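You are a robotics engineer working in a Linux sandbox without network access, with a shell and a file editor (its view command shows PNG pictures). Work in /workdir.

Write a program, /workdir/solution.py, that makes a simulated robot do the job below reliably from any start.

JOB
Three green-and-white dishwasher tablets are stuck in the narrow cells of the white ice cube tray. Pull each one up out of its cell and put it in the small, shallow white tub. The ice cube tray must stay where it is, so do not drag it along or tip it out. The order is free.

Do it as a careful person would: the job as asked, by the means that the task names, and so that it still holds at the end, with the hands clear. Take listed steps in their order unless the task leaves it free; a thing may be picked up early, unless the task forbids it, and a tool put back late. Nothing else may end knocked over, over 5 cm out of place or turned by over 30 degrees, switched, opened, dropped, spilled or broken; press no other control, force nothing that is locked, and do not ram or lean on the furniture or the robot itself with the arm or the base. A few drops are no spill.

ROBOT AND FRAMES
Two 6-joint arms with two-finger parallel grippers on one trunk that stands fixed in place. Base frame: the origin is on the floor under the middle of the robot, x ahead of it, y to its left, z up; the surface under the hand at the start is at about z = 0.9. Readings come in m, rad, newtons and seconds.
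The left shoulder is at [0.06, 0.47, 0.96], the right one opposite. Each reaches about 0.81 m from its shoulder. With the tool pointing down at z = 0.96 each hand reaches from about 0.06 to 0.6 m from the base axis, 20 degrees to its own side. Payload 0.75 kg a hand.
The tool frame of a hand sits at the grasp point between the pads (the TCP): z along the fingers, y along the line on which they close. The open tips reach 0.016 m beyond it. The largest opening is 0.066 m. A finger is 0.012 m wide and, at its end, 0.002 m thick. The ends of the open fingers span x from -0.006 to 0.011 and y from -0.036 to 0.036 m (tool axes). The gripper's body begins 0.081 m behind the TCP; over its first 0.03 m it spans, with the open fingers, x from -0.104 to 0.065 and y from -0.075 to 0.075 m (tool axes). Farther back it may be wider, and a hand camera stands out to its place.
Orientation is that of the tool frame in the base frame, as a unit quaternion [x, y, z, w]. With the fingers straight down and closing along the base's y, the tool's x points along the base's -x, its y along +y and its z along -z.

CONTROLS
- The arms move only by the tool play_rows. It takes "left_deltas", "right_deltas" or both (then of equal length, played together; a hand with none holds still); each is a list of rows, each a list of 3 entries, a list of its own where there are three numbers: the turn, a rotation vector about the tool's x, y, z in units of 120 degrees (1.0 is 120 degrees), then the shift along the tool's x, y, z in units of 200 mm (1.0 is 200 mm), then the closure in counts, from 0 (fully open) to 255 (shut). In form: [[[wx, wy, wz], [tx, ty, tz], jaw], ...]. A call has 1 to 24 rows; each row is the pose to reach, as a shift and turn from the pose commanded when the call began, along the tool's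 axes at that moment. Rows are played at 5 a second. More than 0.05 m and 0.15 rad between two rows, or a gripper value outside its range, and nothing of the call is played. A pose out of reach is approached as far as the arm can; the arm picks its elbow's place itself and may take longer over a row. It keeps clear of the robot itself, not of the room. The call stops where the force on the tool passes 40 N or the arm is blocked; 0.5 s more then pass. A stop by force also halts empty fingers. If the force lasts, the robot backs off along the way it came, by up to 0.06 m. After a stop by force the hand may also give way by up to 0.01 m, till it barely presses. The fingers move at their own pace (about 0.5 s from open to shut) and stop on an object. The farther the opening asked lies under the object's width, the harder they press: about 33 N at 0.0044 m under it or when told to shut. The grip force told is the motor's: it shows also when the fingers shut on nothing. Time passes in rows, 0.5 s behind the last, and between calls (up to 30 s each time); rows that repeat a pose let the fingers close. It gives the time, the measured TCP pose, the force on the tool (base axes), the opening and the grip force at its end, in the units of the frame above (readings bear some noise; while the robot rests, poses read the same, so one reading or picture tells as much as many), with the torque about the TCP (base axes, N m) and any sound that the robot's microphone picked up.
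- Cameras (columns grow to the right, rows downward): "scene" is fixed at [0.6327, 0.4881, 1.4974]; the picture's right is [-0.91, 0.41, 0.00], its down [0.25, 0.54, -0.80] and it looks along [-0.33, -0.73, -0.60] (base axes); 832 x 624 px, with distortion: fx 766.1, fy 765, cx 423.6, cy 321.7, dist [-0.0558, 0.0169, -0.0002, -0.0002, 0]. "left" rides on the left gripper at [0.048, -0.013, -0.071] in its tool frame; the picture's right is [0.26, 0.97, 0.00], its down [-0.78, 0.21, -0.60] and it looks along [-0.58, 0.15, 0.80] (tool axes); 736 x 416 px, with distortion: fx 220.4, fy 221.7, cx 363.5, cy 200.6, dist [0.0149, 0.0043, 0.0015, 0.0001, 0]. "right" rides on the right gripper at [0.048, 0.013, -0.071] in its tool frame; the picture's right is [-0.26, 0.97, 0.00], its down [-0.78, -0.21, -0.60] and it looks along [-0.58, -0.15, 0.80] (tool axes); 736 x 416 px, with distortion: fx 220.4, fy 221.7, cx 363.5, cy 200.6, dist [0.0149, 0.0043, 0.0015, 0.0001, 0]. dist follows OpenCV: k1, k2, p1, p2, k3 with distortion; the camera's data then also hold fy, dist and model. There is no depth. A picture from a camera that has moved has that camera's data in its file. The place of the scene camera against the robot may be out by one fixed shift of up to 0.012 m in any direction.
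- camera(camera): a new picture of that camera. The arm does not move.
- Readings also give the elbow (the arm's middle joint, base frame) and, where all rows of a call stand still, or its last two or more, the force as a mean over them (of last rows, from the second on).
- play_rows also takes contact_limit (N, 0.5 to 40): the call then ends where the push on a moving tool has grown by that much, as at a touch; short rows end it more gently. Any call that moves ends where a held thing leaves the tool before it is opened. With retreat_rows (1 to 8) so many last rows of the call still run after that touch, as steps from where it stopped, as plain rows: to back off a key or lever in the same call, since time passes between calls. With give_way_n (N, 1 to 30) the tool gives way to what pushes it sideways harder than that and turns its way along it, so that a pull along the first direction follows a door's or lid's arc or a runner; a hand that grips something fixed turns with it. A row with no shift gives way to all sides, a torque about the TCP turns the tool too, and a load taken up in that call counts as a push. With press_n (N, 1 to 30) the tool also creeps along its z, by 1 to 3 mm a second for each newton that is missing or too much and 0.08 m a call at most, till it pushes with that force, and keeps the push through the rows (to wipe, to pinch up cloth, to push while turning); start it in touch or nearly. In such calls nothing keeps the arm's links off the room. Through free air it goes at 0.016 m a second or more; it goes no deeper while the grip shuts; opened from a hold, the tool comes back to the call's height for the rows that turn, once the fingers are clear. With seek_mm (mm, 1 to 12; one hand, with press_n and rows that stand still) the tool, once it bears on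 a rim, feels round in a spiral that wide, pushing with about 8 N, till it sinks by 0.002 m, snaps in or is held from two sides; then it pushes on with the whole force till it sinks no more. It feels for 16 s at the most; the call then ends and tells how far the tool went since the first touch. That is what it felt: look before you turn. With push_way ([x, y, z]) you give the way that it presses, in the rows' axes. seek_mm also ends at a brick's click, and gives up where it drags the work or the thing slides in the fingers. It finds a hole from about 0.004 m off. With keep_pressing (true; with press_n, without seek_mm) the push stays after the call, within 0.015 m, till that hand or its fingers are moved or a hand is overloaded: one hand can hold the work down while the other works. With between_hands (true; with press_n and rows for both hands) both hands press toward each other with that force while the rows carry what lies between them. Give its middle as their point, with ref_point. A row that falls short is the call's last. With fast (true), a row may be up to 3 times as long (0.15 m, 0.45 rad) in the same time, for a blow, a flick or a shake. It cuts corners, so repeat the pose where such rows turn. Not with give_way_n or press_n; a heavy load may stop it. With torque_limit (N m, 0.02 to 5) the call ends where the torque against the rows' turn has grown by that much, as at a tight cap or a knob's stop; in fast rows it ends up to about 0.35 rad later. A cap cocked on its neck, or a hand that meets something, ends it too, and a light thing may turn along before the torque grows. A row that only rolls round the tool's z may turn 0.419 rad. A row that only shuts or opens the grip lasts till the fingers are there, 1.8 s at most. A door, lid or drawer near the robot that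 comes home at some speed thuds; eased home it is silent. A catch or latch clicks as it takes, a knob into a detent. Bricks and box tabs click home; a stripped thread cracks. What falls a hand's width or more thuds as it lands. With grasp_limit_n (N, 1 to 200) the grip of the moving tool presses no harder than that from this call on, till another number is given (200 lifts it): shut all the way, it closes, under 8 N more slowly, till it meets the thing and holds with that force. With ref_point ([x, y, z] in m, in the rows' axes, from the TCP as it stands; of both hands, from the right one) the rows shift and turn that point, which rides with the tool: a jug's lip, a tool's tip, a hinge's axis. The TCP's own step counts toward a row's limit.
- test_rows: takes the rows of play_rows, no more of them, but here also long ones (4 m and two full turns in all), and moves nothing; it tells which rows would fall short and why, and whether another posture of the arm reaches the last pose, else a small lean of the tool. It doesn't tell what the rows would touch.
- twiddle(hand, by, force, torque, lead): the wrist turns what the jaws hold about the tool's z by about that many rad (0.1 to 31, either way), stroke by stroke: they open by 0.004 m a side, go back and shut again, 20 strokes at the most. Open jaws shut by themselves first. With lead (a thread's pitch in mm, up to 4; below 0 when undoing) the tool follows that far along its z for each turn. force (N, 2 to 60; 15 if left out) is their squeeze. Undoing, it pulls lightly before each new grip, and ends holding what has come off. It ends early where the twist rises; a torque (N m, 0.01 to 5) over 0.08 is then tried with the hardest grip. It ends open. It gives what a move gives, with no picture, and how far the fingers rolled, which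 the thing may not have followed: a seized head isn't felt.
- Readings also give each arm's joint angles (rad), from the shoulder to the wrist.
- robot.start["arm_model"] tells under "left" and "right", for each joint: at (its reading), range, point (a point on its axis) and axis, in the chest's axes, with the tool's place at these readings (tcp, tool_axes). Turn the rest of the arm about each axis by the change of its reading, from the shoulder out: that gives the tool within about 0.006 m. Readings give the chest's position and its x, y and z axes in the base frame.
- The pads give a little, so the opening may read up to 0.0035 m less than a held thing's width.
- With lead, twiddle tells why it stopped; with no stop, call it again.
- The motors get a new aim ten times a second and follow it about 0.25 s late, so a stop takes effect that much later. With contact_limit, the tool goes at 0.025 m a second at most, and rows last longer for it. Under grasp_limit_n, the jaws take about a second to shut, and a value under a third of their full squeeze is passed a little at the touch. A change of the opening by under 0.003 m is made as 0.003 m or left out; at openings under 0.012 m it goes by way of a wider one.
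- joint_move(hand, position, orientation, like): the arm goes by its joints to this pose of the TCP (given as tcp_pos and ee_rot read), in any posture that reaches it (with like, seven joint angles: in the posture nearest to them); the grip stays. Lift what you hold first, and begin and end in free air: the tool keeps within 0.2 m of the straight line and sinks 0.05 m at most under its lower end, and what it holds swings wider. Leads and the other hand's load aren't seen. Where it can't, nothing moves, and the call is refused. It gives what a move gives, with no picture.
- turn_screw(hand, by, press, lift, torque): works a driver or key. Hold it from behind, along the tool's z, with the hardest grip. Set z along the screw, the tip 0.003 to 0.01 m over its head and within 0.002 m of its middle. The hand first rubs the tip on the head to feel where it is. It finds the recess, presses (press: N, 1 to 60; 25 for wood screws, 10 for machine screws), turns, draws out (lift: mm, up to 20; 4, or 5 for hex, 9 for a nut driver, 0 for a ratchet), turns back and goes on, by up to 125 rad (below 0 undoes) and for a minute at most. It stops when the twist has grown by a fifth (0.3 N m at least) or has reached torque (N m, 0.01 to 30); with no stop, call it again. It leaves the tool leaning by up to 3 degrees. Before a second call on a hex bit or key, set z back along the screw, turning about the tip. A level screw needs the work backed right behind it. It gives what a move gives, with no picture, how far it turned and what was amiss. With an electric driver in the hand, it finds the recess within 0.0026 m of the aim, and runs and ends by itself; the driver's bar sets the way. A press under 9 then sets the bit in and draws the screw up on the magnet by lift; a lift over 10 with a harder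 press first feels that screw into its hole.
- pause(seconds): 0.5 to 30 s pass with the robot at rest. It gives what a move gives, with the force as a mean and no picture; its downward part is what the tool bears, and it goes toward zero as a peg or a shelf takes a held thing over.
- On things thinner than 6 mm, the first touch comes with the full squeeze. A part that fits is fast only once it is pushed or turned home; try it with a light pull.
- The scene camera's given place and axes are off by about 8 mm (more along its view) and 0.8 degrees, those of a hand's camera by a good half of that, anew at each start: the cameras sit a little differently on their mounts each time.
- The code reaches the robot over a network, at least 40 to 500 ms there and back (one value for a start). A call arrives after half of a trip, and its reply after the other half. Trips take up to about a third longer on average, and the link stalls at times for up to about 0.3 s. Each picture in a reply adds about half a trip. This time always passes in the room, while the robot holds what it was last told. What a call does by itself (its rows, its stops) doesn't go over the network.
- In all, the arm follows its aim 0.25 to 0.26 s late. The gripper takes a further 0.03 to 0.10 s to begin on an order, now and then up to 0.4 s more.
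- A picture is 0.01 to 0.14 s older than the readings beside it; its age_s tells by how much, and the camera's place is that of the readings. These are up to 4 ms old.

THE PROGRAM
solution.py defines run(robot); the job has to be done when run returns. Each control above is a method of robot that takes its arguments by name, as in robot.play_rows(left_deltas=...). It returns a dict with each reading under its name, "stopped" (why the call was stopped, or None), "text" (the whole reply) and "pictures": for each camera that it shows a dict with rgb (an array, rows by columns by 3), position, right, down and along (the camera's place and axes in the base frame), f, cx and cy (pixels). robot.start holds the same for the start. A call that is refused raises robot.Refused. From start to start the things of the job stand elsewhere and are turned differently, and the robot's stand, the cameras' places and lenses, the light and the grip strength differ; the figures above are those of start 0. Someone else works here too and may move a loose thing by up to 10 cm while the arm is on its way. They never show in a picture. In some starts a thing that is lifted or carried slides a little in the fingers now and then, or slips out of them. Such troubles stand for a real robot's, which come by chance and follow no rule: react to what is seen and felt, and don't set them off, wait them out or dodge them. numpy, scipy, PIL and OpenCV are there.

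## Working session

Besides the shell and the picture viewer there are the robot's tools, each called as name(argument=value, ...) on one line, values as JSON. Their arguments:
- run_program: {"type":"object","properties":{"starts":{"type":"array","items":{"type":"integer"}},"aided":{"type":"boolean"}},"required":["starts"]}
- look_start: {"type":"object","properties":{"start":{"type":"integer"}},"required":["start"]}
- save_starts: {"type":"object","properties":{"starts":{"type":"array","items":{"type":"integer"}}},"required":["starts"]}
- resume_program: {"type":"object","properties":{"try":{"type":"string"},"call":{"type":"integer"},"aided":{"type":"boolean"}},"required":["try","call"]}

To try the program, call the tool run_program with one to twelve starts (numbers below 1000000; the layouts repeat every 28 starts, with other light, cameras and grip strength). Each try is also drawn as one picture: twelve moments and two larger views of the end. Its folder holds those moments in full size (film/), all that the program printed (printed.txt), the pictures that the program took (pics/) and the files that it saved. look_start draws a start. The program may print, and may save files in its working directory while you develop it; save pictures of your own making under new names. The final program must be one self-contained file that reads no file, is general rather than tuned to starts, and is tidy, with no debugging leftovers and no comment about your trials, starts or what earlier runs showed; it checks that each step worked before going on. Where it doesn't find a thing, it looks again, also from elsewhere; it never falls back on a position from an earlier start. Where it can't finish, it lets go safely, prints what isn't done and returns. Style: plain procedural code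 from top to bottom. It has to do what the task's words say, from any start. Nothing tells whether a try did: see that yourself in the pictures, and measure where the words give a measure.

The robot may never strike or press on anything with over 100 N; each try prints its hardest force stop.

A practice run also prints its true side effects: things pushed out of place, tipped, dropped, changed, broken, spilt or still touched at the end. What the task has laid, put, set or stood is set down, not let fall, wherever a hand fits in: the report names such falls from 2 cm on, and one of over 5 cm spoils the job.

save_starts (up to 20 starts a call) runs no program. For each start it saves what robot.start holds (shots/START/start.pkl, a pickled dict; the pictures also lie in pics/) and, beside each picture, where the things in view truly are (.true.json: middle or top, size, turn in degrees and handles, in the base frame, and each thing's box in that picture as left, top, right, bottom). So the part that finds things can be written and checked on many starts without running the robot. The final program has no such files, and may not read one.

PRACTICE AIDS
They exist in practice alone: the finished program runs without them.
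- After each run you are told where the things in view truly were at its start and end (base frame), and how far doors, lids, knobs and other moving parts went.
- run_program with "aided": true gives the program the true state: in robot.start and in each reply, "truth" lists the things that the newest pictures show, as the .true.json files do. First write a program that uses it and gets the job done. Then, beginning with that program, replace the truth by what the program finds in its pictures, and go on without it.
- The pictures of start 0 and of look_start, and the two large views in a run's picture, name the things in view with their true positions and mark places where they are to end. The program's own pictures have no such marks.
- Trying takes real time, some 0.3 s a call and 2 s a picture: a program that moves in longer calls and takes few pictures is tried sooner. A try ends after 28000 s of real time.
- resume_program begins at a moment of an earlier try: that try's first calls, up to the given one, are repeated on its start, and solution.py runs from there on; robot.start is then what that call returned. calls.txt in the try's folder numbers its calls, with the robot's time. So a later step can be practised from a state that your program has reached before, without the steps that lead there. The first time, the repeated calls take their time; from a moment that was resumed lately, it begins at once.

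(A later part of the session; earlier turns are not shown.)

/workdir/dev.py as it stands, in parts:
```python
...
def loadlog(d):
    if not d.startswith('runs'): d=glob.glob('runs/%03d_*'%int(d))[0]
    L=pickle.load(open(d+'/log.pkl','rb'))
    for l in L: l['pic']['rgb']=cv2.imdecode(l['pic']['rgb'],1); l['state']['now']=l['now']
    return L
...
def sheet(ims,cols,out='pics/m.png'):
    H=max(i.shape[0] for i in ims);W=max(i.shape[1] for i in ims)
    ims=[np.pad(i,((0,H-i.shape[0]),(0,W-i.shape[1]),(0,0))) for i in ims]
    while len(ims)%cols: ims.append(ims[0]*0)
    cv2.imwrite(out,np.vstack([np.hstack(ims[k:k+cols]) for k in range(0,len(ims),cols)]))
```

```bash
cd /workdir && cat src/d_search.py src/e_motion.py src/f_fingers.py
```

```text
# ---------------------------------------------------------------- finding the tray and the tub

def level_grid(middle, radius, height, step):
    """A square of points at one height, x along its columns and y along its rows."""
    steps = np.arange(-round(radius / step), round(radius / step) + 1) * step
    x, y = np.meshgrid(middle[0] + steps, middle[1] + steps)
    return np.dstack([x, y, np.full_like(x, height)])


def top_view(picture, image, grid):
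    """An image that belongs to the picture, as it falls on the points of a grid."""
    pixels = project(picture, moved(inverse(picture["camera"]), grid))
    return sample(image, pixels) * in_view(picture, pixels)


def shifted(image, x, y):
    """A top view read this far off along x and y."""
    return np.roll(image, (-round(y / GRID), -round(x / GRID)), (0, 1))


def side_scores(evidence, half_length):
    """Evidence for an edge along the columns, as its mean over a side's length, with some slack."""
    mean = cv2.blur(evidence, (1, 2 * round(half_length / GRID) + 1))
    return cv2.dilate(mean, np.ones((1, 3), np.uint8))


def tray_scores(view):
    """How well each place of a top view fits the middle of a tray that lies along its rows."""
    cell = 0
    for image, (half, other), back in ((view, CELL_HALF, np.asarray), (view.T, CELL_HALF[::-1], np.transpose)):
        rise = np.tanh(cv2.Sobel(image, cv2.CV_32F, 1, 0) / 0.25)
        cell = cell + back(shifted(side_scores(rise, other), half, 0) + shifted(side_scores(-rise, other), -half, 0))
    return sum(shifted(cell, x, y) for x, y, _ in CELLS) / (4 * len(CELLS))


def tub_scores(view):
    """The same for the tub, whose rim shows as a thin bright line."""
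    sides = []
    for image, (half, other), back in ((view, TUB_HALF, np.asarray), (view.T, TUB_HALF[::-1], np.transpose)):
        image = cv2.blur(image, (1, 5))
        over = image - shifted(image, 2 * GRID, 0), image - shifted(image, -2 * GRID, 0)
        ridge = side_scores(np.tanh(np.maximum(np.minimum(*over) + 0.1 * np.maximum(*over), 0) / 0.03), other - 0.008)
        sides += [back(shifted(ridge, s * (half - TUB_WALL / 2), 0)) for s in (-1, 1)]
    return np.mean(np.sqrt(np.maximum(sides, 0)), 0)


def candidates(picture, scores, height, middle, radius, tray=None):
    """The likeliest level poses at this height, around this middle and, if given, beside this tray."""
    grid = level_grid(middle, radius + TRAY_HALF[0], height, GRID)
    view, size = top_view(picture, np.log(brightness(picture) + 20), grid), len(grid)
    offsets = grid - grid[size // 2, size // 2]
    allowed = np.float32(length(offsets) < radius)
    if tray is not None:
        allowed *= room_in(tray, TRAY_HALF, 0, grid) < -0.035
    found = []
    for degrees in range(0, 180, 3):
        turn = cv2.getRotationMatrix2D((size // 2, size // 2), degrees, 1)
        score = scores(cv2.warpAffine(view, turn, (size, size))) * cv2.warpAffine(allowed, turn, (size, size))
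        frame = pose(grid[size // 2, size // 2], np.radians(degrees) * UP)
        for _ in range(3):
            _, best, _, (column, row) = cv2.minMaxLoc(score)
            found.append((best, frame @ pose(offsets[row, column])))
            cv2.circle(score, (column, row), round(0.02 / GRID), 0, -1)
    kept = []
    for _, frame in sorted(found, key=lambda entry: -entry[0]):
        if not any(distance(frame, other) < 0.02 and abs(frame[:3, 0] @ other[:3, 0]) > 0.97 for other in kept):
            kept.append(frame)
    return kept[:8]


# ---------------------------------------------------------------- moving

def tool_pose(tip, forward, lean=0.0):
    """The TCP's pose with the fingertips at this point, the camera looking along the level
    direction forward, and the fingers leaning that way from the vertical."""
    upright = pose(tip, np.arctan2(forward[1], forward[0]) * UP) @ pose(turn=(0, np.pi - lean, 0))
    return upright @ pose((0, 0, -TIP))


def tip_of(frame):
    return moved(frame, (0, 0, TIP))


def corrected(frame, error):
    """A pose of the TCP raised and tilted at the fingertips; an error is such a shift and turn."""
    return pose(tip_of(frame) + error[:3], error[3:]) @ pose(-tip_of(frame)) @ frame


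def read_pose(state, hand):
    """The pose of a hand's TCP as the motors tell it."""
    now = state["now"]
    return pose(now[hand + "_tcp_pos"], Rotation.from_quat(now[hand + "_ee_rot"]).as_rotvec())


def true_pose(state, hand):
    """The same, less the error that the hand's camera has shown."""
    return corrected(read_pose(state, hand), state["error"][hand])


def arm_span(state, hand, frame):
    """From the shoulder to the wrist, with the TCP at this pose."""
    return moved(corrected(frame, -state["error"][hand]), (0, 0, WRIST)) - SHOULDERS[hand]


def within_reach(state, hand, frame):
    """The pose, drawn back on the level toward the shoulder if it is out of reach."""
    span = arm_span(state, hand, frame)
    excess = length(span[:2]) - np.sqrt(WRIST_REACH ** 2 - span[2] ** 2)
    return pose(-max(excess, 0) * unit(span * (1, 1, 0))) @ frame


def move(state, hand, goals, opening=None, step=0.03, rest=1, **limits):
    """Takes a hand through these poses in straight lines. False if it was stopped."""
    if opening is not None:
        state["jaw"][hand] = round(255 * (1 - min(opening / FULL_OPENING, 1)))
    path = [read_pose(state, hand)]
    for goal in goals:
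        start, end = path[-1], corrected(goal, -state["error"][hand])
        shift, turn = end[:3, 3] - start[:3, 3], turn_of(inverse(start) @ end)
        count = int(max(length(shift) / step, length(turn) / min(5 * step, 0.14))) + 1
        path += [pose(k / count * shift) @ start @ pose(turn=k / count * turn) for k in range(1, count + 1)]
    path += [path[-1]] * rest
    for first in range(0, len(path) - 1, 24):
        changes = [inverse(path[first]) @ frame for frame in path[first + 1:first + 25]]
        rows = [[(turn_of(change) / np.radians(120)).tolist(), (change[:3, 3] / 0.2).tolist(), state["jaw"][hand]]
                for change in changes]
        state["now"] = state["robot"].play_rows(**{hand + "_deltas": rows}, **limits)
        if state["now"]["stopped"]:
            return False
    return True


def rise_to(state, hand, height, step=0.01):
    """Takes the fingertips straight up to this height, if they are below it."""
    here = true_pose(state, hand)
    lift = height - tip_of(here)[2]
    return lift < 0.005 or move(state, hand, [within_reach(state, hand, pose(lift * UP) @ here)], step=step, rest=0)


def park(state, hand):
    """Takes an empty hand back in front of the chest, clear of the other and of the view."""
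    home = tool_pose((0.13, 0.22 * SIDES[hand], 1.09), (0.3, -SIDES[hand]))
    if distance(true_pose(state, hand), home) > 0.03:
        rise_to(state, hand, CARRY_HEIGHT)
        move(state, hand, [home], opening=FULL_OPENING, step=0.04, rest=0)


def holds(state, hand):
    """Whether the shut fingers are kept apart by something."""
    return state["jaw"][hand] == 255 and state["now"][hand + "_gripper_width"] > 0.008


# ---------------------------------------------------------------- the hand's camera against its fingers

def finger_outline(opening):
    """The straight edges of the two black fingers near their tips, in the tool's frame."""
    edges = []
    for s in (-1, 1):
        near = np.array([TIP_HALF_WIDTH, s * opening / 2, TIP])
        far = near * (-1, 1, 1)
        outer = near + (0, s * 0.0021, 0)
        far_edge, outer_edge = np.array([-0.364, s * 0.102, -1]), np.array([0.202, s * 0.434, -1])
        end = line_edge(0.8 * near + 0.2 * far, 0.2 * near + 0.8 * far, (0, 0, 1))
        edges += [end, end,
                  line_edge(far + 0.002 * far_edge, far + 0.04 * far_edge, (0, -s, 0)),
                  line_edge(outer + 0.002 * outer_edge, outer + 0.028 * outer_edge, (1, 0, 0.3))]
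    return np.vstack(edges)


def find_mount(picture, nominal):
    """The camera's pose in the tool's frame, from a picture with fully open fingers, and the share
    of its outline that the worse finger shows."""
    outline, guess = finger_outline(FULL_OPENING), inverse(nominal)
    across = find_edges(picture, guess, outline, 2, 0.12)[1]
    image = np.minimum(cv2.GaussianBlur(brightness(picture), (0, 0), 1.5), 130)
    steps = np.arange(-0.015, 0.0151, 0.001)
    shifts = np.stack(np.meshgrid(steps, steps, steps), -1).reshape(-1, 1, 3)
    pixels = project(picture, moved(guess, outline[:, :3] + shifts))
    merit = (sample(image, pixels + 2 * across) - sample(image, pixels - 2 * across)).mean(1)
    tool = fit_outline(picture, guess @ pose(shifts[merit.argmax(), 0]), outline, [0.005] * 6, (6, 4, 3, 2, 1), 0.12)[0]
    _, _, misses, weights, _ = find_edges(picture, tool, outline, 2, 0.12)
    seen = (weights > 0.9) & (np.abs(misses) < 0.7)
    return inverse(tool), min(finger.mean() for finger in np.split(seen, 2))
```

```bash
cd /workdir && cat src/g_tablets.py src/h_look.py
```

```text
# ---------------------------------------------------------------- finding the tablets

def green_image(picture):
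    """1 where the picture is clearly greener than its whites, else 0."""
    red, green, blue = cv2.GaussianBlur(picture["rgb"].astype(np.float32), (0, 0), 0.6).transpose(2, 0, 1)
    lit = (red > 100) & (red < 240)
    cast = np.percentile(green[lit] / red[lit], 90) if lit.any() else 1
    return ((green - cast * red > 0.06 * (green + red + 40)) & (green > blue) & (red < 220)).astype(np.float32)


def zones_of(state, points):
    """What lies under each point: the counter, the tub, the tray's top or one of its cells."""
    zones = np.full(points.shape[:-1], ON_COUNTER)
    zones[room_in(state["tub"], TUB_HALF, TUB_CORNER, points) > 0] = IN_TUB
    zones[room_in(state["tray"], TRAY_HALF, 0, points) > 0] = ON_TRAY
    for number, cell in enumerate(CELLS):
        zones[room_in(state["tray"] @ pose(cell), CELL_HALF, 0, points) > 0] = number
    return zones


def overlaps(state, picture, tablets, points, green):
    """For each of these poses of a tablet, how well the green that it would show matches the
    green seen (0 to 1). The points lie at the height of the rims, which hide what is under them."""
    eye = picture["camera"][:3, 3]
    eyes = ((eye - tablets[:, None, :3, 3]) @ tablets[:, :3, :3]).astype(np.float32)
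    rays = ((points - eye) @ tablets[:, :3, :3]).astype(np.float32) + 1e-9
    half = np.float32(TABLET_HALF - 0.0005)
    enter, leave = ((-half * np.sign(rays) - eyes) / rays).max(-1), ((half * np.sign(rays) - eyes) / rays).min(-1)
    open_to_view = (enter < 1) | (zones_of(state, points) == zones_of(state, tablets[:, None, :3, 3]))
    shown = (enter < leave) & open_to_view & (eyes[..., 0] + enter * rays[..., 0] > GREEN_FROM)
    return (shown & green).sum(1) / (shown | green).sum(1)


def fit_in_cell(state, picture, points, green):
    """The tablet, upright in a cell, that best explains a green patch, and its overlap."""
    patch = moved(inverse(state["tray"]), points[green].mean(0))
    centre = (0, 0, FLOOR + TABLET_HALF[2] - TRAY_TOP)
    tablets = np.array([state["tray"] @ pose(cell + centre + (x, y, 0), turn * UP)
                        for cell in CELLS[np.argsort(length(CELLS - patch))[:2]] for turn in (0, np.pi)
                        for x in np.arange(-0.007, 0.0071, 0.001) for y in np.arange(-0.006, 0.0061, 0.002)])
    scores = overlaps(state, picture, tablets, points, green)
    return tablets[scores.argmax()], scores.max()


def fit_loose(state, picture, points, green, floor):
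    """The same for a tablet that stands or lies anyhow on a floor of this height."""
    eye, patch = picture["camera"][:3, 3], points[green].mean(0)
    tablets = []
    for tipped in ((0, 0, 0), (1, 0, 0), (0, 1, 0), (0, -1, 0)):
        for turn in np.radians(np.arange(0, 360, 20)):
            tablet = pose(turn=turn * UP) @ pose(turn=np.pi / 2 * np.array(tipped))
            half_height, layer = np.abs(tablet[2, :3]) @ TABLET_HALF, tablet[:3, 0] * 0.005
            level = floor + half_height + layer[2] + (half_height / 2 if tipped[1] == 0 else 0)
            seen = eye + (patch - eye) * (level - eye[2]) / (patch[2] - eye[2])
            for back in (0, 0.012):
                tablet[:3, 3] = *(seen - layer)[:2] + back * unit((patch - eye)[:2]), floor + half_height
                tablets.append(tablet.copy())
    tablets = np.array(tablets)
    scores = overlaps(state, picture, tablets, points, green)
    for keep, step in ((48, 4), (24, 3), (16, 2), (12, 2), (8, 2), (8, 1), (6, 1), (4, 1), (4, 0.5), (2, 0.5)):
        best = np.argsort(-scores)[:keep]
        tablets, scores = tablets[best], scores[best]
        for change in step * np.vstack([np.eye(3), -np.eye(3)]):
            trials = tablets.copy()
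            trials[:, :3, :3] = pose(turn=0.05 * change[2] * UP)[:3, :3] @ tablets[:, :3, :3]
            trials[:, :2, 3] += 0.001 * change[:2]
            trial_scores = overlaps(state, picture, trials, points, green)
            better = trial_scores > scores
            tablets[better], scores[better] = trials[better], trial_scores[better]
    return tablets[scores.argmax()], scores.max()


def find_tablets(state, picture, middle, radius):
    """The poses of the tablets that a picture shows around this middle."""
    grid = level_grid(middle, radius, TRAY_TOP, 0.001)
    green = top_view(picture, green_image(picture), grid) > 0.5
    _, patches, boxes, _ = cv2.connectedComponentsWithStats(cv2.dilate(np.uint8(green), np.ones((5, 5))))
    tablets = []
    for number, (left, top, width, height, _) in enumerate(boxes[1:], 1):
        window = np.s_[max(top - 6, 0):top + height + 6, max(left - 6, 0):left + width + 6]
        points, patch = grid[window].reshape(-1, 3), (green & (patches == number))[window].ravel()
        if patch.sum() < 25 or max(width, height) > 90:
            continue
        zone = zones_of(state, points[patch].mean(0)[None])[0]
        fit = fit_in_cell(state, picture, points, patch) if zone >= ON_TRAY else (None, 0)
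        if fit[1] < 0.55:
            floors = {ON_COUNTER: [COUNTER], IN_TUB: [FLOOR]}.get(zone, [FLOOR, TRAY_TOP])
            loose = [fit_loose(state, picture, points, patch, floor) for floor in floors]
            fit = max([(fit[0], 1.5 * fit[1])] + loose, key=lambda entry: entry[1])
        if fit[1] > 0.3:
            tablets.append(fit[0])
            if "dbg" in state: state["dbg"].append((zone, fit[1]))
    return tablets


# ---------------------------------------------------------------- looking

# Outline, scores, height, the contrast of an edge, and the merit that a fit needs.
THINGS = {"tray": (TRAY_OUTLINE, tray_scores, TRAY_TOP, 0.05, 0.62), "tub": (TUB_OUTLINE, tub_scores, TUB_TOP, 0.025, 0.45)}


def look(state, source):
    """A new picture, with the best known pose of its camera. A hand's picture with fully open
    fingers also serves to find the camera's place on the hand."""
    picture = dict(state["robot"].camera(camera=source)["pictures"][source], source=source)
    picture["camera"] = camera_pose(picture)
    if source != "scene":
        if state["jaw"][source] == 0 and state["mount_share"][source] < 0.75:
            mount, share = find_mount(picture, inverse(read_pose(state, source)) @ picture["camera"])
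            if share > max(state["mount_share"][source], MOUNT_SHARE):
                state["mount"][source], state["mount_share"][source] = mount, share
            note("mount", source, share)
        if source in state["mount"]:
            picture["camera"] = true_pose(state, source) @ state["mount"][source]
        else:
            picture["camera"] = true_pose(state, source) @ inverse(read_pose(state, source)) @ picture["camera"]
    return picture


def best_fit(state, picture, name, guesses):
    """The best fit of the tray's or the tub's outline from these guesses, as merit and pose."""
    outline, _, height, contrast, _ = THINGS[name]
    camera, fits = picture["camera"], [(0, None)]
    spread = (0.02, 0.02, 1, 1, 1, 0.01) if picture["source"] == "scene" else (0.05, 0.05, 0.2, 0.05, 0.05, 0.02)
    for guess in guesses:
        frame, on_edge, shown = fit_outline(picture, inverse(camera) @ guess, outline, spread, (8, 6, 4, 3, 2, 1.5), contrast)
        frame = camera @ frame
        on_tray = name == "tub" and "tray" in state and room_in(state["tray"], TRAY_HALF, 0, frame[:3, 3]) > -0.02
        if frame[2, 2] > 0.98 and abs(frame[2, 3] - height) < 0.035 and not on_tray:
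            fits.append((on_edge * min(4 * shown, 1) * (0.9 + 0.1 * shown), frame))
    return max(fits, key=lambda fit: fit[0])


def locate(state, picture, name, radii):
    """Finds the tray or the tub in a picture, searching ever farther (0: not at all) around where
    it was. As it stands level and at a known height, it also shows the error of the camera's pose."""
    _, scores, height, _, needed = THINGS[name]
    known, source = state.get(name), picture["source"]
    for radius in radii:
        guesses = [] if known is None else [known]
        if radius:
            middle = WORK_MIDDLE if known is None or radius == WORK_RADIUS else known[:2, 3]
            guesses += candidates(picture, scores, height, middle, radius, state.get("tray") if name == "tub" else None)
        merit, frame = best_fit(state, picture, name, guesses)
        note("locate", name, source, radius, merit)
        if merit >= needed:
            break
    else:
        return False
    if name == "tray" and radius:
        frame = best_fit(state, picture, name, [frame @ pose((k * CELL_PITCH, 0, 0)) for k in (0, -1, 1)])[1]

    pivot = frame[:3, 3] if source == "scene" else tip_of(true_pose(state, source))
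    tilt = np.cross(frame[:3, 2], UP)
    change = pose(pivot, tilt) @ pose(-pivot)
    rise = (height - (change @ frame)[2, 3]) * UP
    change = pose(rise) @ change
    picture["camera"], frame = change @ picture["camera"], change @ frame
    if source != "scene":
        state["error"][source] += np.r_[rise, tilt]

    ahead = frame[:3, 0] if known is None or frame[:3, 0] @ known[:3, 0] > 0 else -frame[:3, 0]
    state[name] = pose(frame[:3, 3], np.arctan2(ahead[1], ahead[0]) * UP)
    other = "tub" if name == "tray" else "tray"
    if source != state["source"] and known is not None and other in state and distance(frame, known) < 0.045:
        state[other] = pose(frame[:3, 3] - known[:3, 3]) @ state[other]  # each camera has its own offset
    state["source"] = source
    return True


def sort_tablets(state, tablets):
    """Notes those that are in the tub, and returns the others, the tray's first."""
    zones = [zones_of(state, tablet[None, :3, 3])[0] for tablet in tablets]
    inside = [inverse(state["tub"]) @ tablet for tablet, zone in zip(tablets, zones) if zone == IN_TUB]
    state["counted"] = max(state["counted"], len(inside))
    state["in_tub"] = inside + [old for old in state["in_tub"] if all(distance(old, new) > 0.03 for new in inside)]
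    return [tablets[k] for k in np.argsort(zones)[::-1] if zones[k] != IN_TUB]


def survey(state):
    """Finds the tray, the tub and the tablets that are not in it yet: with the scene camera, and
    where that leaves something missing, with the hands' cameras from several places."""
    for source, tip, forward, lean in LOOKOUTS:
        for hand in SIDES:
            if hand != source:
                park(state, hand)
        if source != "scene":
            rise_to(state, source, CARRY_HEIGHT)
            move(state, source, [within_reach(state, source, tool_pose(tip, forward, lean))], opening=FULL_OPENING)
        picture = look(state, source)
        seen = [locate(state, picture, name, (0.05, WORK_RADIUS) if name in state else (WORK_RADIUS,)) for name in THINGS]
        if any(seen) and "tray" in state and "tub" in state:
            tablets = sort_tablets(state, find_tablets(state, picture, WORK_MIDDLE, WORK_RADIUS))
            note("survey", source, seen, len(tablets), state["counted"])
            if not seen[1] and state["counted"] >= TABLETS:
                tablets = [tablet for tablet in tablets if distance(tablet, state["tub"]) > 0.1]
            if tablets or state["counted"] >= TABLETS:
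                return tablets
    return []
```

```bash
cd /workdir && cat src/i_pick.py src/j_place.py src/z_debug.py; cat dev.py tl.py
```

```text
# ---------------------------------------------------------------- taking a tablet

def hand_points(opening):
    """Points on the outside of the fingers and of the gripper's body, in the tool's frame."""
    back = np.arange(0, 0.061, 0.005)
    fingers = [np.column_stack([x * (TIP_HALF_WIDTH + slope * back), y * (opening / 2 + 0.002 + 0.43 * back), TIP - back])
               for x, slope in ((1, 0.2), (-1, 0.36)) for y in (-1, 1)]
    body = [(x, y, -0.081) for x in (0.045, 0.065) for y in np.linspace(-0.075, 0.075, 11)]
    return np.vstack(fingers + [body])


def clearance(state, points):
    """How near a set of points comes to the tray and to the tub's wall."""
    tray = np.maximum(-room_in(state["tray"], TRAY_HALF, 0, points), points[..., 2] - TRAY_TOP)
    wall = np.maximum(np.abs(room_in(state["tub"], TUB_HALF, TUB_CORNER, points) - 0.003) - 0.003, points[..., 2] - TUB_TOP)
    return np.minimum(tray, wall).min(-1)


def least_lean(state, hand, tip, forward):
    """The least lean with which the fingertips reach this point; a right angle if there is none."""
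    for lean in LEANS:
        if length(arm_span(state, hand, tool_pose(tip, forward, lean))) < WRIST_REACH:
            return lean
    return np.pi / 2


def level_ways(tablet):
    """The four level directions along a tablet's edges, each with the tablet's width across it."""
    return [(sign * np.cross(tablet[:3, k], UP), 2 * TABLET_HALF[k])
            for k in range(3) if abs(tablet[2, k]) < 0.5 for sign in (-1, 1)]


def grip_pose(state, tablet, forward, lean):
    """The pose in which the fingers shut on a tablet: deep, but just clear of what is under them."""
    middle = tablet[:3, 3]
    ground = COUNTER + 0.002 if zones_of(state, middle[None])[0] == ON_COUNTER else TRAY_TOP
    top = middle[2] + np.abs(tablet[2, :3]) @ TABLET_HALF
    height = max(ground + TIP_GAP, top - 0.012) + TIP_HALF_WIDTH * np.sin(lean)
    return tool_pose(np.r_[middle[:2], height] + 0.003 * np.tan(lean) * forward, forward, lean)


def best_grip(state, hand, tablet):
    """The easiest way for a hand to take a tablet, as cost, forward direction and lean."""
    outward = unit((tablet[:3, 3] - SHOULDERS[hand]) * (1, 1, 0))
    grips = []
    for forward, width in level_ways(tablet):
        lean = least_lean(state, hand, np.r_[tablet[:2, 3], tablet[2, 3] + 0.05], forward)
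        room = clearance(state, moved(grip_pose(state, tablet, forward, lean), hand_points(width + OPEN_BY)))
        cost = lean + 25 * width - 0.2 * forward @ outward + 100 * max(TIP_GAP - room, 0)
        grips.append((cost, forward, lean))
    return min(grips, key=lambda grip: grip[0])


def effort(state, hand, tablet):
    """How awkward it is for a hand to take this tablet and bring it to the tub."""
    outward = unit((state["tub"][:3, 3] - SHOULDERS[hand]) * (1, 1, 0))
    lean = least_lean(state, hand, state["tub"][:3, 3] + 0.04 * UP - 0.02 * outward, outward)
    return max(best_grip(state, hand, tablet)[0], 0.5) + 2 * max(lean - 0.7, 0) + 0.1 * (hand == "left")


def sight_tablet(state, hand, tablet, radii):
    """Looks anew at the tray and at a tablet. Returns the tablet's pose, or None if it isn't seen."""
    picture = look(state, hand)
    if zones_of(state, tablet[None, :3, 3])[0] == ON_COUNTER:
        if radii[0]:
            locate(state, picture, "tray", radii[:1])
            locate(state, picture, "tub", radii[:1])
    else:
        in_tray = inverse(state["tray"]) @ tablet
        if not locate(state, picture, "tray", radii):
            return None
        tablet = state["tray"] @ in_tray
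    found = find_tablets(state, picture, tablet[:3, 3], 0.14 if radii[0] else 0.05)
    found = [other for other in found if zones_of(state, other[None, :3, 3])[0] != IN_TUB]
    return min(found, key=lambda other: distance(other, tablet), default=None)


def off_by(state, hand, goal):
    """Where the fingertips are against those of a goal (forward, sideways, up), and the turn between."""
    here, side = true_pose(state, hand), goal[:3, 1]
    shift = tip_of(here) - tip_of(goal)
    return np.array([shift @ np.cross(side, UP), shift @ side, shift[2]]), length(turn_of(inverse(goal) @ here))


def hover(state, hand, tablet):
    """Brings the open hand high over a tablet, till the camera's place on the hand and the tablet's
    pose are known. Returns that pose, or None."""
    for swing, height in ((0, 0.07), (0, 0.07), (0.5, 0.1), (-0.5, 0.1), (0, 0.14)):
        _, forward, lean = best_grip(state, hand, tablet)
        goal = tool_pose(np.r_[tablet[:2, 3], TRAY_TOP + height], moved(pose(turn=swing * UP), forward), min(lean, 0.5))
        if not move(state, hand, [within_reach(state, hand, goal)], opening=FULL_OPENING):
            return None
        found = sight_tablet(state, hand, tablet, (0.05, 0.15))
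        if found is not None:
            tablet = found
            if hand in state["mount"] and length(tip_of(true_pose(state, hand))[:2] - tablet[:2, 3]) < 0.07:
                return tablet
    return None


def close_in(state, hand, tablet):
    """Steers the fingers down on both sides of a tablet, looking after each step. The last steps go
    straight down, since the joints stick in small corrections. Returns the tablet's pose, or None."""
    _, forward, lean = best_grip(state, hand, tablet)
    if lean > LEANS[-1]:
        return None
    gap, straight = 0.04, False
    for step in range(16):
        forward, width = max(level_ways(tablet), key=lambda way: way[0] @ forward)
        goal = grip_pose(state, tablet, forward, lean)
        (along, aside, up), turn = off_by(state, hand, goal)
        note("close", step, gap, 1000 * np.array([along, aside, up]), np.degrees(turn), width)
        above = tablet[2, 3] + np.abs(tablet[2, :3]) @ TABLET_HALF + 0.008 - tip_of(goal)[2]
        slack = 2 if straight else 1 + step / 10
        lined_up = abs(along) < 0.003 * slack and abs(aside) < 0.0015 * slack and turn < 0.04 * slack
        if lined_up and up < 0.0015:
            return tablet
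        straight = lined_up and up < above + 0.008
        if straight:
            goals = [pose(((0.005 if up > 0.01 else 0) - up) * UP) @ true_pose(state, hand)]
        elif np.hypot(along, aside) > 0.015 or turn > 0.2:
            rise_to(state, hand, CARRY_HEIGHT - 0.015)
            goals = [within_reach(state, hand, pose((CARRY_HEIGHT - 0.015 - tip_of(goal)[2]) * UP) @ goal)]
        else:
            goals = [pose(max(above, min(up, above + 0.004)) * UP) @ goal]
        if not move(state, hand, goals, opening=width + OPEN_BY, step=0.005 if straight else 0.012):
            return None
        tablet = sight_tablet(state, hand, tablet, (0, 0.05, 0.15))
        if tablet is None:
            return None
    return None


def pull_out(state, hand, tablet):
    """Shuts the fingers on a tablet and lifts it straight up. Returns its pose in the tool's frame,
    or None if it isn't held or the tray comes along."""
    move(state, hand, [], opening=0, rest=3, grasp_limit_n=GRIP_FORCE)
    note("shut", state["now"][hand + "_gripper_width"], state["now"][hand + "_finger_force"])
    if not holds(state, hand):
        return None
    start = true_pose(state, hand)
    held = inverse(start) @ tablet
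    held[1, 3] = 0
    zone = zones_of(state, tablet[None, :3, 3])[0]
    if zone >= 0:
        inward = 0.4 * (moved(state["tray"], CELLS[zone]) - tablet[:3, 3]) * (1, 1, 0)
        move(state, hand, [pose(inward + 0.018 * UP) @ start], step=0.004)
        error, tray = state["error"][hand].copy(), state["tray"]
        if locate(state, look(state, hand), "tray", (0,)) and error[2] - state["error"][hand][2] > 0.006:
            state["error"][hand], state["tray"] = error, tray
            move(state, hand, [start], step=0.004)
            return None
        note("lift", 1000 * (tip_of(true_pose(state, hand)) - tip_of(start)), 1000 * (state["tray"] - tray)[:2, 3])
    rise_to(state, hand, CARRY_HEIGHT)
    return held if holds(state, hand) else None


# ---------------------------------------------------------------- setting a tablet down

def best_release(state, hand, held, in_tub):
    """The pose in which to let the tablet go, in the tub or else on the counter beside the tray: just
    over the floor, clear of the walls and the other tablets, with little lean. None if out of reach."""
    middle, radius = (state["tub"][:3, 3], 0.06) if in_tub else (state["tray"][:3, 3] + (0.1, 0, 0), 0.1)
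    forward = unit((middle - SHOULDERS[hand]) * (1, 1, 0))
    spots = level_grid(middle, radius, FLOOR if in_tub else COUNTER, radius / 15).reshape(-1, 3)
    spots = spots[zones_of(state, spots) == (IN_TUB if in_tub else ON_COUNTER)]
    others = np.vstack([moved(state["tub"] @ other, TABLET_POINTS) for other in state["in_tub"]] + [SHOULDERS[hand]])
    heading = pose(turn=np.arctan2(forward[1], forward[0]) * UP)
    best_merit, best = -np.inf, None
    for lean in LEANS[::2]:
        frame = tool_pose((0, 0, 0), forward, lean)
        tablet = moved(frame @ held, TABLET_POINTS)
        foot = np.r_[tablet.mean(0)[:2], tablet[:, 2].min()]
        frame, tablet = pose(-foot) @ frame, tablet - foot
        near = spots[length(spots + 0.045 * UP + arm_span(state, hand, frame)) < WRIST_REACH][:, None]
        if not len(near):
            continue
        if in_tub:
            room = room_in(state["tub"], TUB_HALF, TUB_CORNER, near + tablet).min(1) - 0.005
        else:
            room = clearance(state, near + tablet * (1, 1, 0)) - 0.02
        apart = -room_in(heading, np.abs(tablet @ heading[:3, :2]).max(0), 0, others - near).max(1)
        fingers = moved(frame, hand_points(state["now"][hand + "_gripper_width"] + RELEASE_BY))
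        for gap in np.arange(RELEASE_GAP, 0.035, 0.005):
            free = clearance(state, near + gap * UP + fingers)
            merit = (np.minimum(room, 0.012) + 0.6 * np.minimum(apart, 0.016) + 1.5 * np.minimum(free, 0.008)
                     - 0.5 * gap - 0.008 * lean - 0.03 * max(lean - 0.7, 0))
            merit[(room < 0.003) | (free < 0)] = -np.inf
            if merit.max() > best_merit:
                best_merit, best = merit.max(), pose(near[merit.argmax(), 0] + gap * UP) @ frame
                info = np.degrees(lean), 1000 * np.array([gap, room[merit.argmax()], apart[merit.argmax()], free[merit.argmax()]])
    if best is not None: note("release", *info)
    return best


def tub_lookout(state, hand, back, height):
    """A pose from which the hand's camera sees into the tub."""
    forward = unit((state["tub"][:3, 3] - SHOULDERS[hand]) * (1, 1, 0))
    tip = np.r_[(state["tub"][:3, 3] - back * forward)[:2], height]
    lean = np.clip(least_lean(state, hand, tip, forward), 0.35, 0.75)
    return within_reach(state, hand, tool_pose(tip, forward, lean))


def sight_tub(state, hand):
    """Carries the tablet toward the tub and finds that, if need be from farther off or with the
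    scene camera's help."""
    for back, height in ((0.05, CARRY_HEIGHT), (0.04, 1.02), (0.11, 1.04), (0.05, 1.01), (0.08, CARRY_HEIGHT)):
        move(state, hand, [tub_lookout(state, hand, back, height)], step=0.02)
        if not holds(state, hand):
            return False
        if locate(state, look(state, hand), "tub", (0.04, 0.15)):
            return True
        if back > 0.1:
            locate(state, look(state, "scene"), "tub", (0.15, WORK_RADIUS))
    return False


def line_up(state, hand, held):
    """Brings the tablet over a free spot of the tub, looking till it is there. Returns the pose in
    which to let it go, or None."""
    goal = None
    for _ in range(6):
        if goal is None:
            if not sight_tub(state, hand):
                return None
            goal = best_release(state, hand, held, in_tub=True)
            if goal is None:
                return None
        in_tub = inverse(state["tub"]) @ goal
        lowest = moved(goal @ held, TABLET_POINTS)[:, 2].min()
        move(state, hand, [pose((TUB_TOP + 0.018 - lowest) * UP) @ goal], step=0.015)
        if not holds(state, hand):
            return None
        goal = state["tub"] @ in_tub if locate(state, look(state, hand), "tub", (0, 0.03)) else None
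        if goal is not None:
            shift, turn = off_by(state, hand, goal)
            note("line", 1000 * shift, np.degrees(turn))
            if length(shift[:2]) < 0.005 and turn < 0.1:
                return goal
            if length(shift[:2]) > 0.015 or turn > 0.15:
                goal = None
    return None


def set_down(state, hand, goal):
    """Lowers the tablet to this pose of the hand and lets it go. False if it didn't get there."""
    for _ in range(3):
        moving = move(state, hand, [goal], step=0.008)
        up = off_by(state, hand, goal)[0][2]
        note("down", 1000 * off_by(state, hand, goal)[0], state["now"][hand + "_wrist_force"])
        if up < 0.003 or not moving:
            break
    if up > 0.012 or not holds(state, hand):
        return False
    let_go(state, hand)
    return True


def let_go(state, hand):
    move(state, hand, [], opening=state["now"][hand + "_gripper_width"] + RELEASE_BY, rest=3)
    rise_to(state, hand, CARRY_HEIGHT)


def deliver(state, hand, held):
    """Puts the held tablet in the tub and counts what is in there. If that can't be done, the tablet
    is set down on the counter."""
    for _ in range(2):
        goal = line_up(state, hand, held) if holds(state, hand) else None
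        if goal is not None and set_down(state, hand, goal):
            state["in_tub"].append(inverse(state["tub"]) @ goal @ held)
            move(state, hand, [tub_lookout(state, hand, 0.05, 1.03)], opening=FULL_OPENING, step=0.02)
            picture = look(state, hand)
            if locate(state, picture, "tub", (0, 0.04)):
                sort_tablets(state, find_tablets(state, picture, state["tub"][:3, 3], 0.085))
            note("counted", state["counted"])
            return
        rise_to(state, hand, CARRY_HEIGHT)
    if holds(state, hand):
        goal = best_release(state, hand, held, in_tub=False)
        if goal is not None:
            move(state, hand, [within_reach(state, hand, pose(0.05 * UP) @ goal)], step=0.02)
            set_down(state, hand, goal)


# ---------------------------------------------------------------- the job

def run(robot):
    state = {"robot": robot, "now": robot.start, "source": None, "in_tub": [], "counted": 0, "mount": {},
             "jaw": dict.fromkeys(SIDES, 0), "mount_share": dict.fromkeys(SIDES, 0),
             "error": {hand: np.zeros(6) for hand in SIDES}}
    tablets = survey(state)
    for attempt in range(ATTEMPTS):
        if not tablets:
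            break
        efforts = [(effort(state, hand, tablet), number, hand) for number, tablet in enumerate(tablets) for hand in SIDES]
        _, number, hand = min(efforts)
        note("attempt", attempt, hand, tablets[number][:3, 3] * 1000, [round(e[0], 2) for e in efforts])
        park(state, "left" if hand == "right" else "right")
        tablet = hover(state, hand, tablets[number])
        if tablet is not None:
            tablet = close_in(state, hand, tablet)
        held = None if tablet is None else pull_out(state, hand, tablet)
        if held is not None:
            deliver(state, hand, held)
        if state["jaw"][hand] == 255:
            let_go(state, hand)
        tablets = survey(state)
    for hand in SIDES:
        park(state, hand)
    if tablets or state["counted"] < TABLETS:
        print(f"Not done: {state['counted']} of {TABLETS} tablets are seen in the tub, {len(tablets)} outside it.")
    else:
        print("All three tablets are in the tub.")


# ---- development wrapper
import pickle, traceback, sys, time
np.set_printoptions(suppress=True, precision=1, linewidth=200)
LOG = []; TXT = []
def note(*a):
    s = ' '.join(('%.3g' % x) if isinstance(x, (float, np.floating)) else str(x) for x in a)
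    TXT.append('[%d] %s' % (len(LOG) - 1, s))
class Spy:
    def __init__(s, r): s.r = r; s.start = r.start; s.Refused = r.Refused; s.n = 0
    def play_rows(s, **k):
        o = s.r.play_rows(**k); s.n += 1
        if o['stopped']: note('STOPPED call', s.n, o['stopped'])
        for l in o['text'].split('\n'):
            if any(w in l.lower() for w in ('sound', 'heard', 'thud', 'short', 'slid')): note('TEXT', l[:200])
        return o
    def camera(s, **k):
        o = s.r.camera(**k); s.n += 1; s.truth = o.get('truth'); return o
_run, _look = run, look
def look(state, source):
    p = _look(state, source)
    LOG.append(dict(tag=sys._getframe(1).f_code.co_name, cam=source, call=state['robot'].n, truth=state['robot'].truth,
        pic={k: v for k, v in p.items() if k != 'brightness'}, now={k: v for k, v in state['now'].items() if k not in ('pictures',)},
        state={k: pickle.loads(pickle.dumps(v)) for k, v in state.items() if k not in ('robot', 'now')}))
    return p
def run(robot):
    t0 = time.process_time()
    try: _run(Spy(robot))
    except Exception: print(traceback.format_exc()[-700:]); TXT.append(traceback.format_exc())
    print('pics', len(LOG), 'attempts', sum('attempt' in t for t in TXT), 'stops', sum('STOPPED' in t for t in TXT), 'cpu %.0f' % (time.process_time() - t0))
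    open('notes.txt', 'w').write('\n'.join(TXT) + '\n')
    for l in LOG: l['pic']['rgb'] = cv2.imencode('.png', l['pic']['rgb'])[1]
    pickle.dump(LOG, open('log.pkl', 'wb'))
import pickle, cv2, numpy as np, glob
import per
from per import *
def loadlog(d):
    if not d.startswith('runs'): d=glob.glob('runs/%03d_*'%int(d))[0]
    L=pickle.load(open(d+'/log.pkl','rb'))
    for l in L: l['pic']['rgb']=cv2.imdecode(l['pic']['rgb'],1); l['state']['now']=l['now']
    return L
def tr(l,name): return [t for t in (l['truth'] or []) if t['name']==name]
def draw(im,pic,pts,col,sc=1,off=(0,0),r=1):
    for u in project(pic,moved(inverse(pic['camera']),pts)).reshape(-1,2):
        cv2.circle(im,tuple(np.int32(((u-off)+.5)*sc*16-8)),r*16,col,-1,cv2.LINE_AA,4)
def sheet(ims,cols,out='pics/m.png'):
    H=max(i.shape[0] for i in ims);W=max(i.shape[1] for i in ims)
    ims=[np.pad(i,((0,H-i.shape[0]),(0,W-i.shape[1]),(0,0))) for i in ims]
    while len(ims)%cols: ims.append(ims[0]*0)
    cv2.imwrite(out,np.vstack([np.hstack(ims[k:k+cols]) for k in range(0,len(ims),cols)]))
from dev import *
import sys
for d in sys.argv[1:]:
    L=loadlog('runs/'+d);last={}
    print('==',d)
    for i,l in enumerate(L):
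        for n in('tablet tub','ice cube tray'):
            for t in tr(l,n):
                v=np.r_[np.array(t['centre'])*1000,t['yaw']]
                if n in last and np.abs((v-last[n]+180)%360-180).max()>1.5: print(i,l['tag'],n,(v-last[n]).round())
                if n not in last or np.abs((v-last[n]+180)%360-180).max()>1.5: last[n]=v
```

```bash
cd /workdir && cat runs/008_start6/notes.txt; echo; cat runs/008_start9/notes.txt | grep -v locate; ls runs runs/008_start6
```

```text
[0] locate tray scene 0.33 0.981
[0] locate tub scene 0.33 0.931
[0] survey scene [True, True] 3 0
[0] attempt 0 right [298.9  -9.8 922. ] [0.5, 0.6, 0.5, np.float64(0.83), 0.5, np.float64(1.14)]
[0] mount right 0.556
[1] locate tray right 0.05 0.886
[1] close 0 0.04 [-18.5   2.9  77.7] 4.06 0.015
[2] locate tray right 0 0.887
[2] close 1 0.04 [-2.7  1.3 41.9] 0.464 0.015
[3] locate tray right 0 0.861
[3] close 2 0.04 [ 3.7  2.9 20. ] 0.454 0.015
[4] locate tray right 0 0.835
[4] close 3 0.04 [ 1.4 -2.6  9.6] 0.938 0.015
[5] locate tray right 0 0.816
[5] close 4 0.04 [-1.6  0.1  8.3] 0.656 0.015
[6] locate tray right 0 0.815
[6] close 5 0.04 [0.4 0.4 1.5] 0.461 0.015
[6] shut 0.0141 19.1
[7] locate tray right 0 0.814
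[7] lift [-2.1 -3.1  8.9] [0.2 0.2]
[8] locate tub right 0.04 0.609
[8] release 30 [  8.   12.  632.9  12.2]
[9] locate tub right 0 0.592
[9] line [ 2.7 -3.  47.5] 1.14
[9] down [0.3 1.3 0.4] [4.1, 5.9, 6.6]
[9] mount right 0.926
[10] locate tub right 0 0.3
[10] locate tub right 0.04 0.737
[10] counted 1
[11] locate tray scene 0.05 0.981
[11] locate tub scene 0.05 0.935
[11] survey scene [True, True] 2 1
[11] attempt 1 right [299.8 -80.3 922. ] [0.5, np.float64(0.83), 0.5, np.float64(1.14)]
[12] locate tray right 0.05 0.877
[12] close 0 0.04 [-22.3  -0.9  67. ] 2.06 0.015
[13] locate tray right 0 0.897
[13] close 1 0.04 [-0.2  3.3 48.6] 0.848 0.015
[14] locate tray right 0 0.834
[14] close 2 0.04 [ 1.7  0.6 15.3] 0.388 0.015
[15] locate tray right 0 0.777
[15] close 3 0.04 [-0.3  1.4  7.7] 0.452 0.015
[16] locate tray right 0 0.782
[16] close 4 0.04 [ 1.5  1.  -0.2] 0.48 0.015
[16] shut 0.0141 18.8
[17] locate tray right 0 0.732
[17] lift [-3.2 -4.7  3.2] [-1.1 -1.8]
[18] locate tub right 0.04 0.622
[18] release 33 [ 8.  12.8 24.  14.2]
[19] locate tub right 0 0.723
[19] line [ 1.9 -2.4 44.4] 0.548
[19] down [ 2.5 -1.8 -2.9] [11.4, 8.4, 5.5]
[20] locate tub right 0 0.773
[20] counted 2
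[21] locate tray scene 0.05 0.977
[21] locate tub scene 0.05 0.917
[21] survey scene [True, True] 1 2
[21] attempt 2 right [ 301.6 -153.6  922. ] [0.5, np.float64(1.14)]
[22] locate tray right 0.05 0.851
[22] close 0 0.04 [-24.2   1.8  66.5] 1.74 0.015
[23] locate tray right 0 0.891
[23] close 1 0.04 [ 2.6  2.5 48.5] 1.15 0.015
[24] locate tray right 0 0.868
[24] close 2 0.04 [ 2.3 -0.3 18.6] 0.307 0.015
[25] locate tray right 0 0.707
[25] close 3 0.04 [ 2.1 -0.2  4.9] 0.286 0.015
[26] locate tray right 0 0.698
[26] close 4 0.04 [2.4 0.3 0.2] 0.364 0.015
[26] shut 0.0141 19.4
[27] locate tray right 0 0.322
[27] lift [-3.7 -4.5  3.6] [0. 0.]
[28] locate tub right 0.04 0.702
[28] release 30 [ 8.  14.7  4.5 14. ]
[29] locate tub right 0 0.788
[29] line [ 0.  -1.4 47.1] 0.773
[29] down [-0.7 -0.4 -3.6] [8.3, 9.2, 6.6]
[30] locate tub right 0 0.73
[30] counted 3
[31] locate tray scene 0.05 0.979
[31] locate tub scene 0.05 0.926
[31] survey scene [True, True] 0 3

[0] survey scene [True, True] 3 0
[0] attempt 0 right [428.1 -67.4 922. ] [np.float64(0.64), np.float64(0.72), 0.5, np.float64(1.16), 0.5, np.float64(1.47)]
[0] mount right 1
[1] close 0 0.04 [  3.5 -13.5  71.2] 3.06 0.015
[2] close 1 0.04 [ 3.5  0.4 21.3] 0.129 0.015
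[3] close 2 0.04 [-2.5  0.3  7.9] 0.93 0.015
[4] close 3 0.04 [-3.9 -0.1 -3.5] 1.25 0.015
[4] shut 0.0187 21.9
[5] lift [ 1.   1.3 22.5] [-2.1 -2.2]
[6] release 33 [  8.   14.1 659.9   8.5]
[7] line [ 1.2 -0.9 43.3] 0.804
[7] down [ 0.5  0.7 -5.7] [17.0, 18.3, 8.8]
[8] counted 1
[9] survey scene [True, True] 2 1
[9] attempt 1 right [ 427.1 -136.   922. ] [np.float64(0.62), np.float64(0.69), 0.5, np.float64(1.44)]
[10] close 0 0.04 [ 7.5 -6.5 68.9] 3.39 0.015
[11] close 1 0.04 [ 2.3 -1.1 15.5] 0.577 0.015
[12] close 2 0.04 [ 2.4 -1.   7.7] 0.295 0.015
[13] close 3 0.04 [ 0.4 -0.9  2.1] 0.161 0.015
[14] close 4 0.04 [ 2.8 -0.1  1.1] 0.261 0.015
[14] shut 0.0141 21.9
[15] lift [-1.5 -1.6 10.6] [-0.5 -0.8]
[16] release 42 [ 8.  12.2 18.7 10.2]
[17] line [ 4.4  1.5 43.8] 0.49
[17] down [ 3.  -0.1 -8.2] [19.2, 16.5, 7.4]
[18] counted 2
[19] survey scene [True, True] 1 2
[19] attempt 2 right [424.7   4.2 922. ] [np.float64(0.62), np.float64(0.69)]
[20] close 0 0.04 [ -1.2 -17.   68.8] 2.68 0.015
[21] close 1 0.04 [ 1.1 -1.8 42.4] 0.497 0.015
[22] close 2 0.04 [2.6 1.1 8. ] 0.849 0.015
[23] close 3 0.04 [ 0.6  1.5 -1.3] 0.844 0.015
[23] shut 0.0142 22.1
[24] lift [-1.5 -0.8 19.1] [0. 0.]
[25] release 39 [ 8.  18.3  0.2 14. ]
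[26] line [-0.4  0.5 38.5] 0.583
[26] down [ 1.9 -0.8 -4.7] [12.4, 11.7, 6.2]
[27] counted 3
[28] survey scene [True, True] 0 3
runs:
003_start0
004_start0
004_start11
004_start2
004_start3
004_start5
004_start9
005_start11
006_start11
007_start11
008_start0
008_start1
008_start2
008_start3
008_start4
008_start5
008_start6
008_start7
008_start8
008_start9

runs/008_start6:
calls.txt
film
film.png
log.pkl
notes.txt
pics
printed.txt
solution.py
```

```bash
cd /workdir && cat runs/008_start5/notes.txt; cat t21.py; python3 -c "
from dev import *
L=loadlog('runs/008_start5')
sheet([cv2.resize(l['pic']['rgb'][...,::-1],None,fx=.8,fy=.8) for l in L[1:7]],2)
"
```

```text
[0] locate tray scene 0.33 0.861
[0] locate tub scene 0.33 0.338
[0] mount right 0.926
[1] locate tray right 0.05 0.863
[1] locate tub right 0.33 0.21
[2] locate tray right 0.05 0.0363
[2] locate tray right 0.33 0.217
[2] locate tub right 0.33 0.334
[3] locate tray right 0.05 0.0604
[3] locate tray right 0.33 0.218
[3] locate tub right 0.33 0.371
[3] mount left 0.852
[4] locate tray left 0.05 0.62
[4] locate tub left 0.33 0
[5] locate tray left 0.05 0.174
[5] locate tray left 0.33 0.174
[5] locate tub left 0.33 0.201
[6] locate tray left 0.05 0.104
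[6] locate tray left 0.33 0.194
[6] locate tub left 0.33 0.38
from dev import *
D=pickle.load(open('/tmp/tubs.pkl','rb'))
def parts(p,W,span):
    frame=inverse(p['camera'])@W;outline=TUB_OUTLINE
    pixels,across,sh,w,shown=find_edges(p,frame,outline,2,0.025);along=across[:,::-1]*(1,-1)
    steps=np.arange(-5,5.01,0.5);line=pixels[:,None]+steps[:,None]*across[:,None]
    prof=np.mean([sample(brightness(p),line+k*along[:,None]) for k in np.linspace(-span,span,2*span+1)],0)
    rise=(prof[:,2:]-prof[:,:-2])/(prof.max(1,keepdims=True)+20)
    return rise,shown,prof,sh,w
def m_old(r,s,prof,sh,w): return ((w>.3)&(abs(sh)<1)).sum()/max(s.sum(),1)
def m_soft(c):
    return lambda r,s,prof,sh,w:np.tanh(r[:,8:11].mean(1)/c)[s].mean()
def m_peak(c):
    return lambda r,s,prof,sh,w:np.tanh(np.clip(r[:,8:11].max(1)-np.maximum(np.maximum(r[:,4],r[:,14]),0),0,None)/c)[s].mean()
def m_peak2(c):
    return lambda r,s,prof,sh,w:np.tanh((r[:,8:11].mean(1)-(np.maximum(r[:,4],0)+np.maximum(r[:,14],0))/2)/c)[s].mean()
for span in(2,4):
  P=[(t,parts(p,T,span),[parts(p,B,span) for B in bad]) for d,i,t,p,T,bad,K in D]
  for nm,f in [('old',m_old),('soft.01',m_soft(.01)),('soft.02',m_soft(.02)),('peak.01',m_peak(.01)),('peak2.005',m_peak2(.005)),('peak2.01',m_peak2(.01)),('peak2.02',m_peak2(.02))]:
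    o=''
    for tag in('sight_tub','line_up','deliver','scene'):
        g=lambda a:f(*a)*min(2.5*a[1].mean(),1) if a[1].any() else 0
        t=np.array([g(a) for k,a,b in P if k==tag]);b=np.array([max([g(x) for x in b],default=0) for k,a,b in P if k==tag])
        o+=' | T %.2f %.2f F %.2f %.2f gap %.2f'%(t.min(),np.median(t),np.median(b),b.max(),(t-b).min())
    print(span,'%-9s'%nm,o)
```

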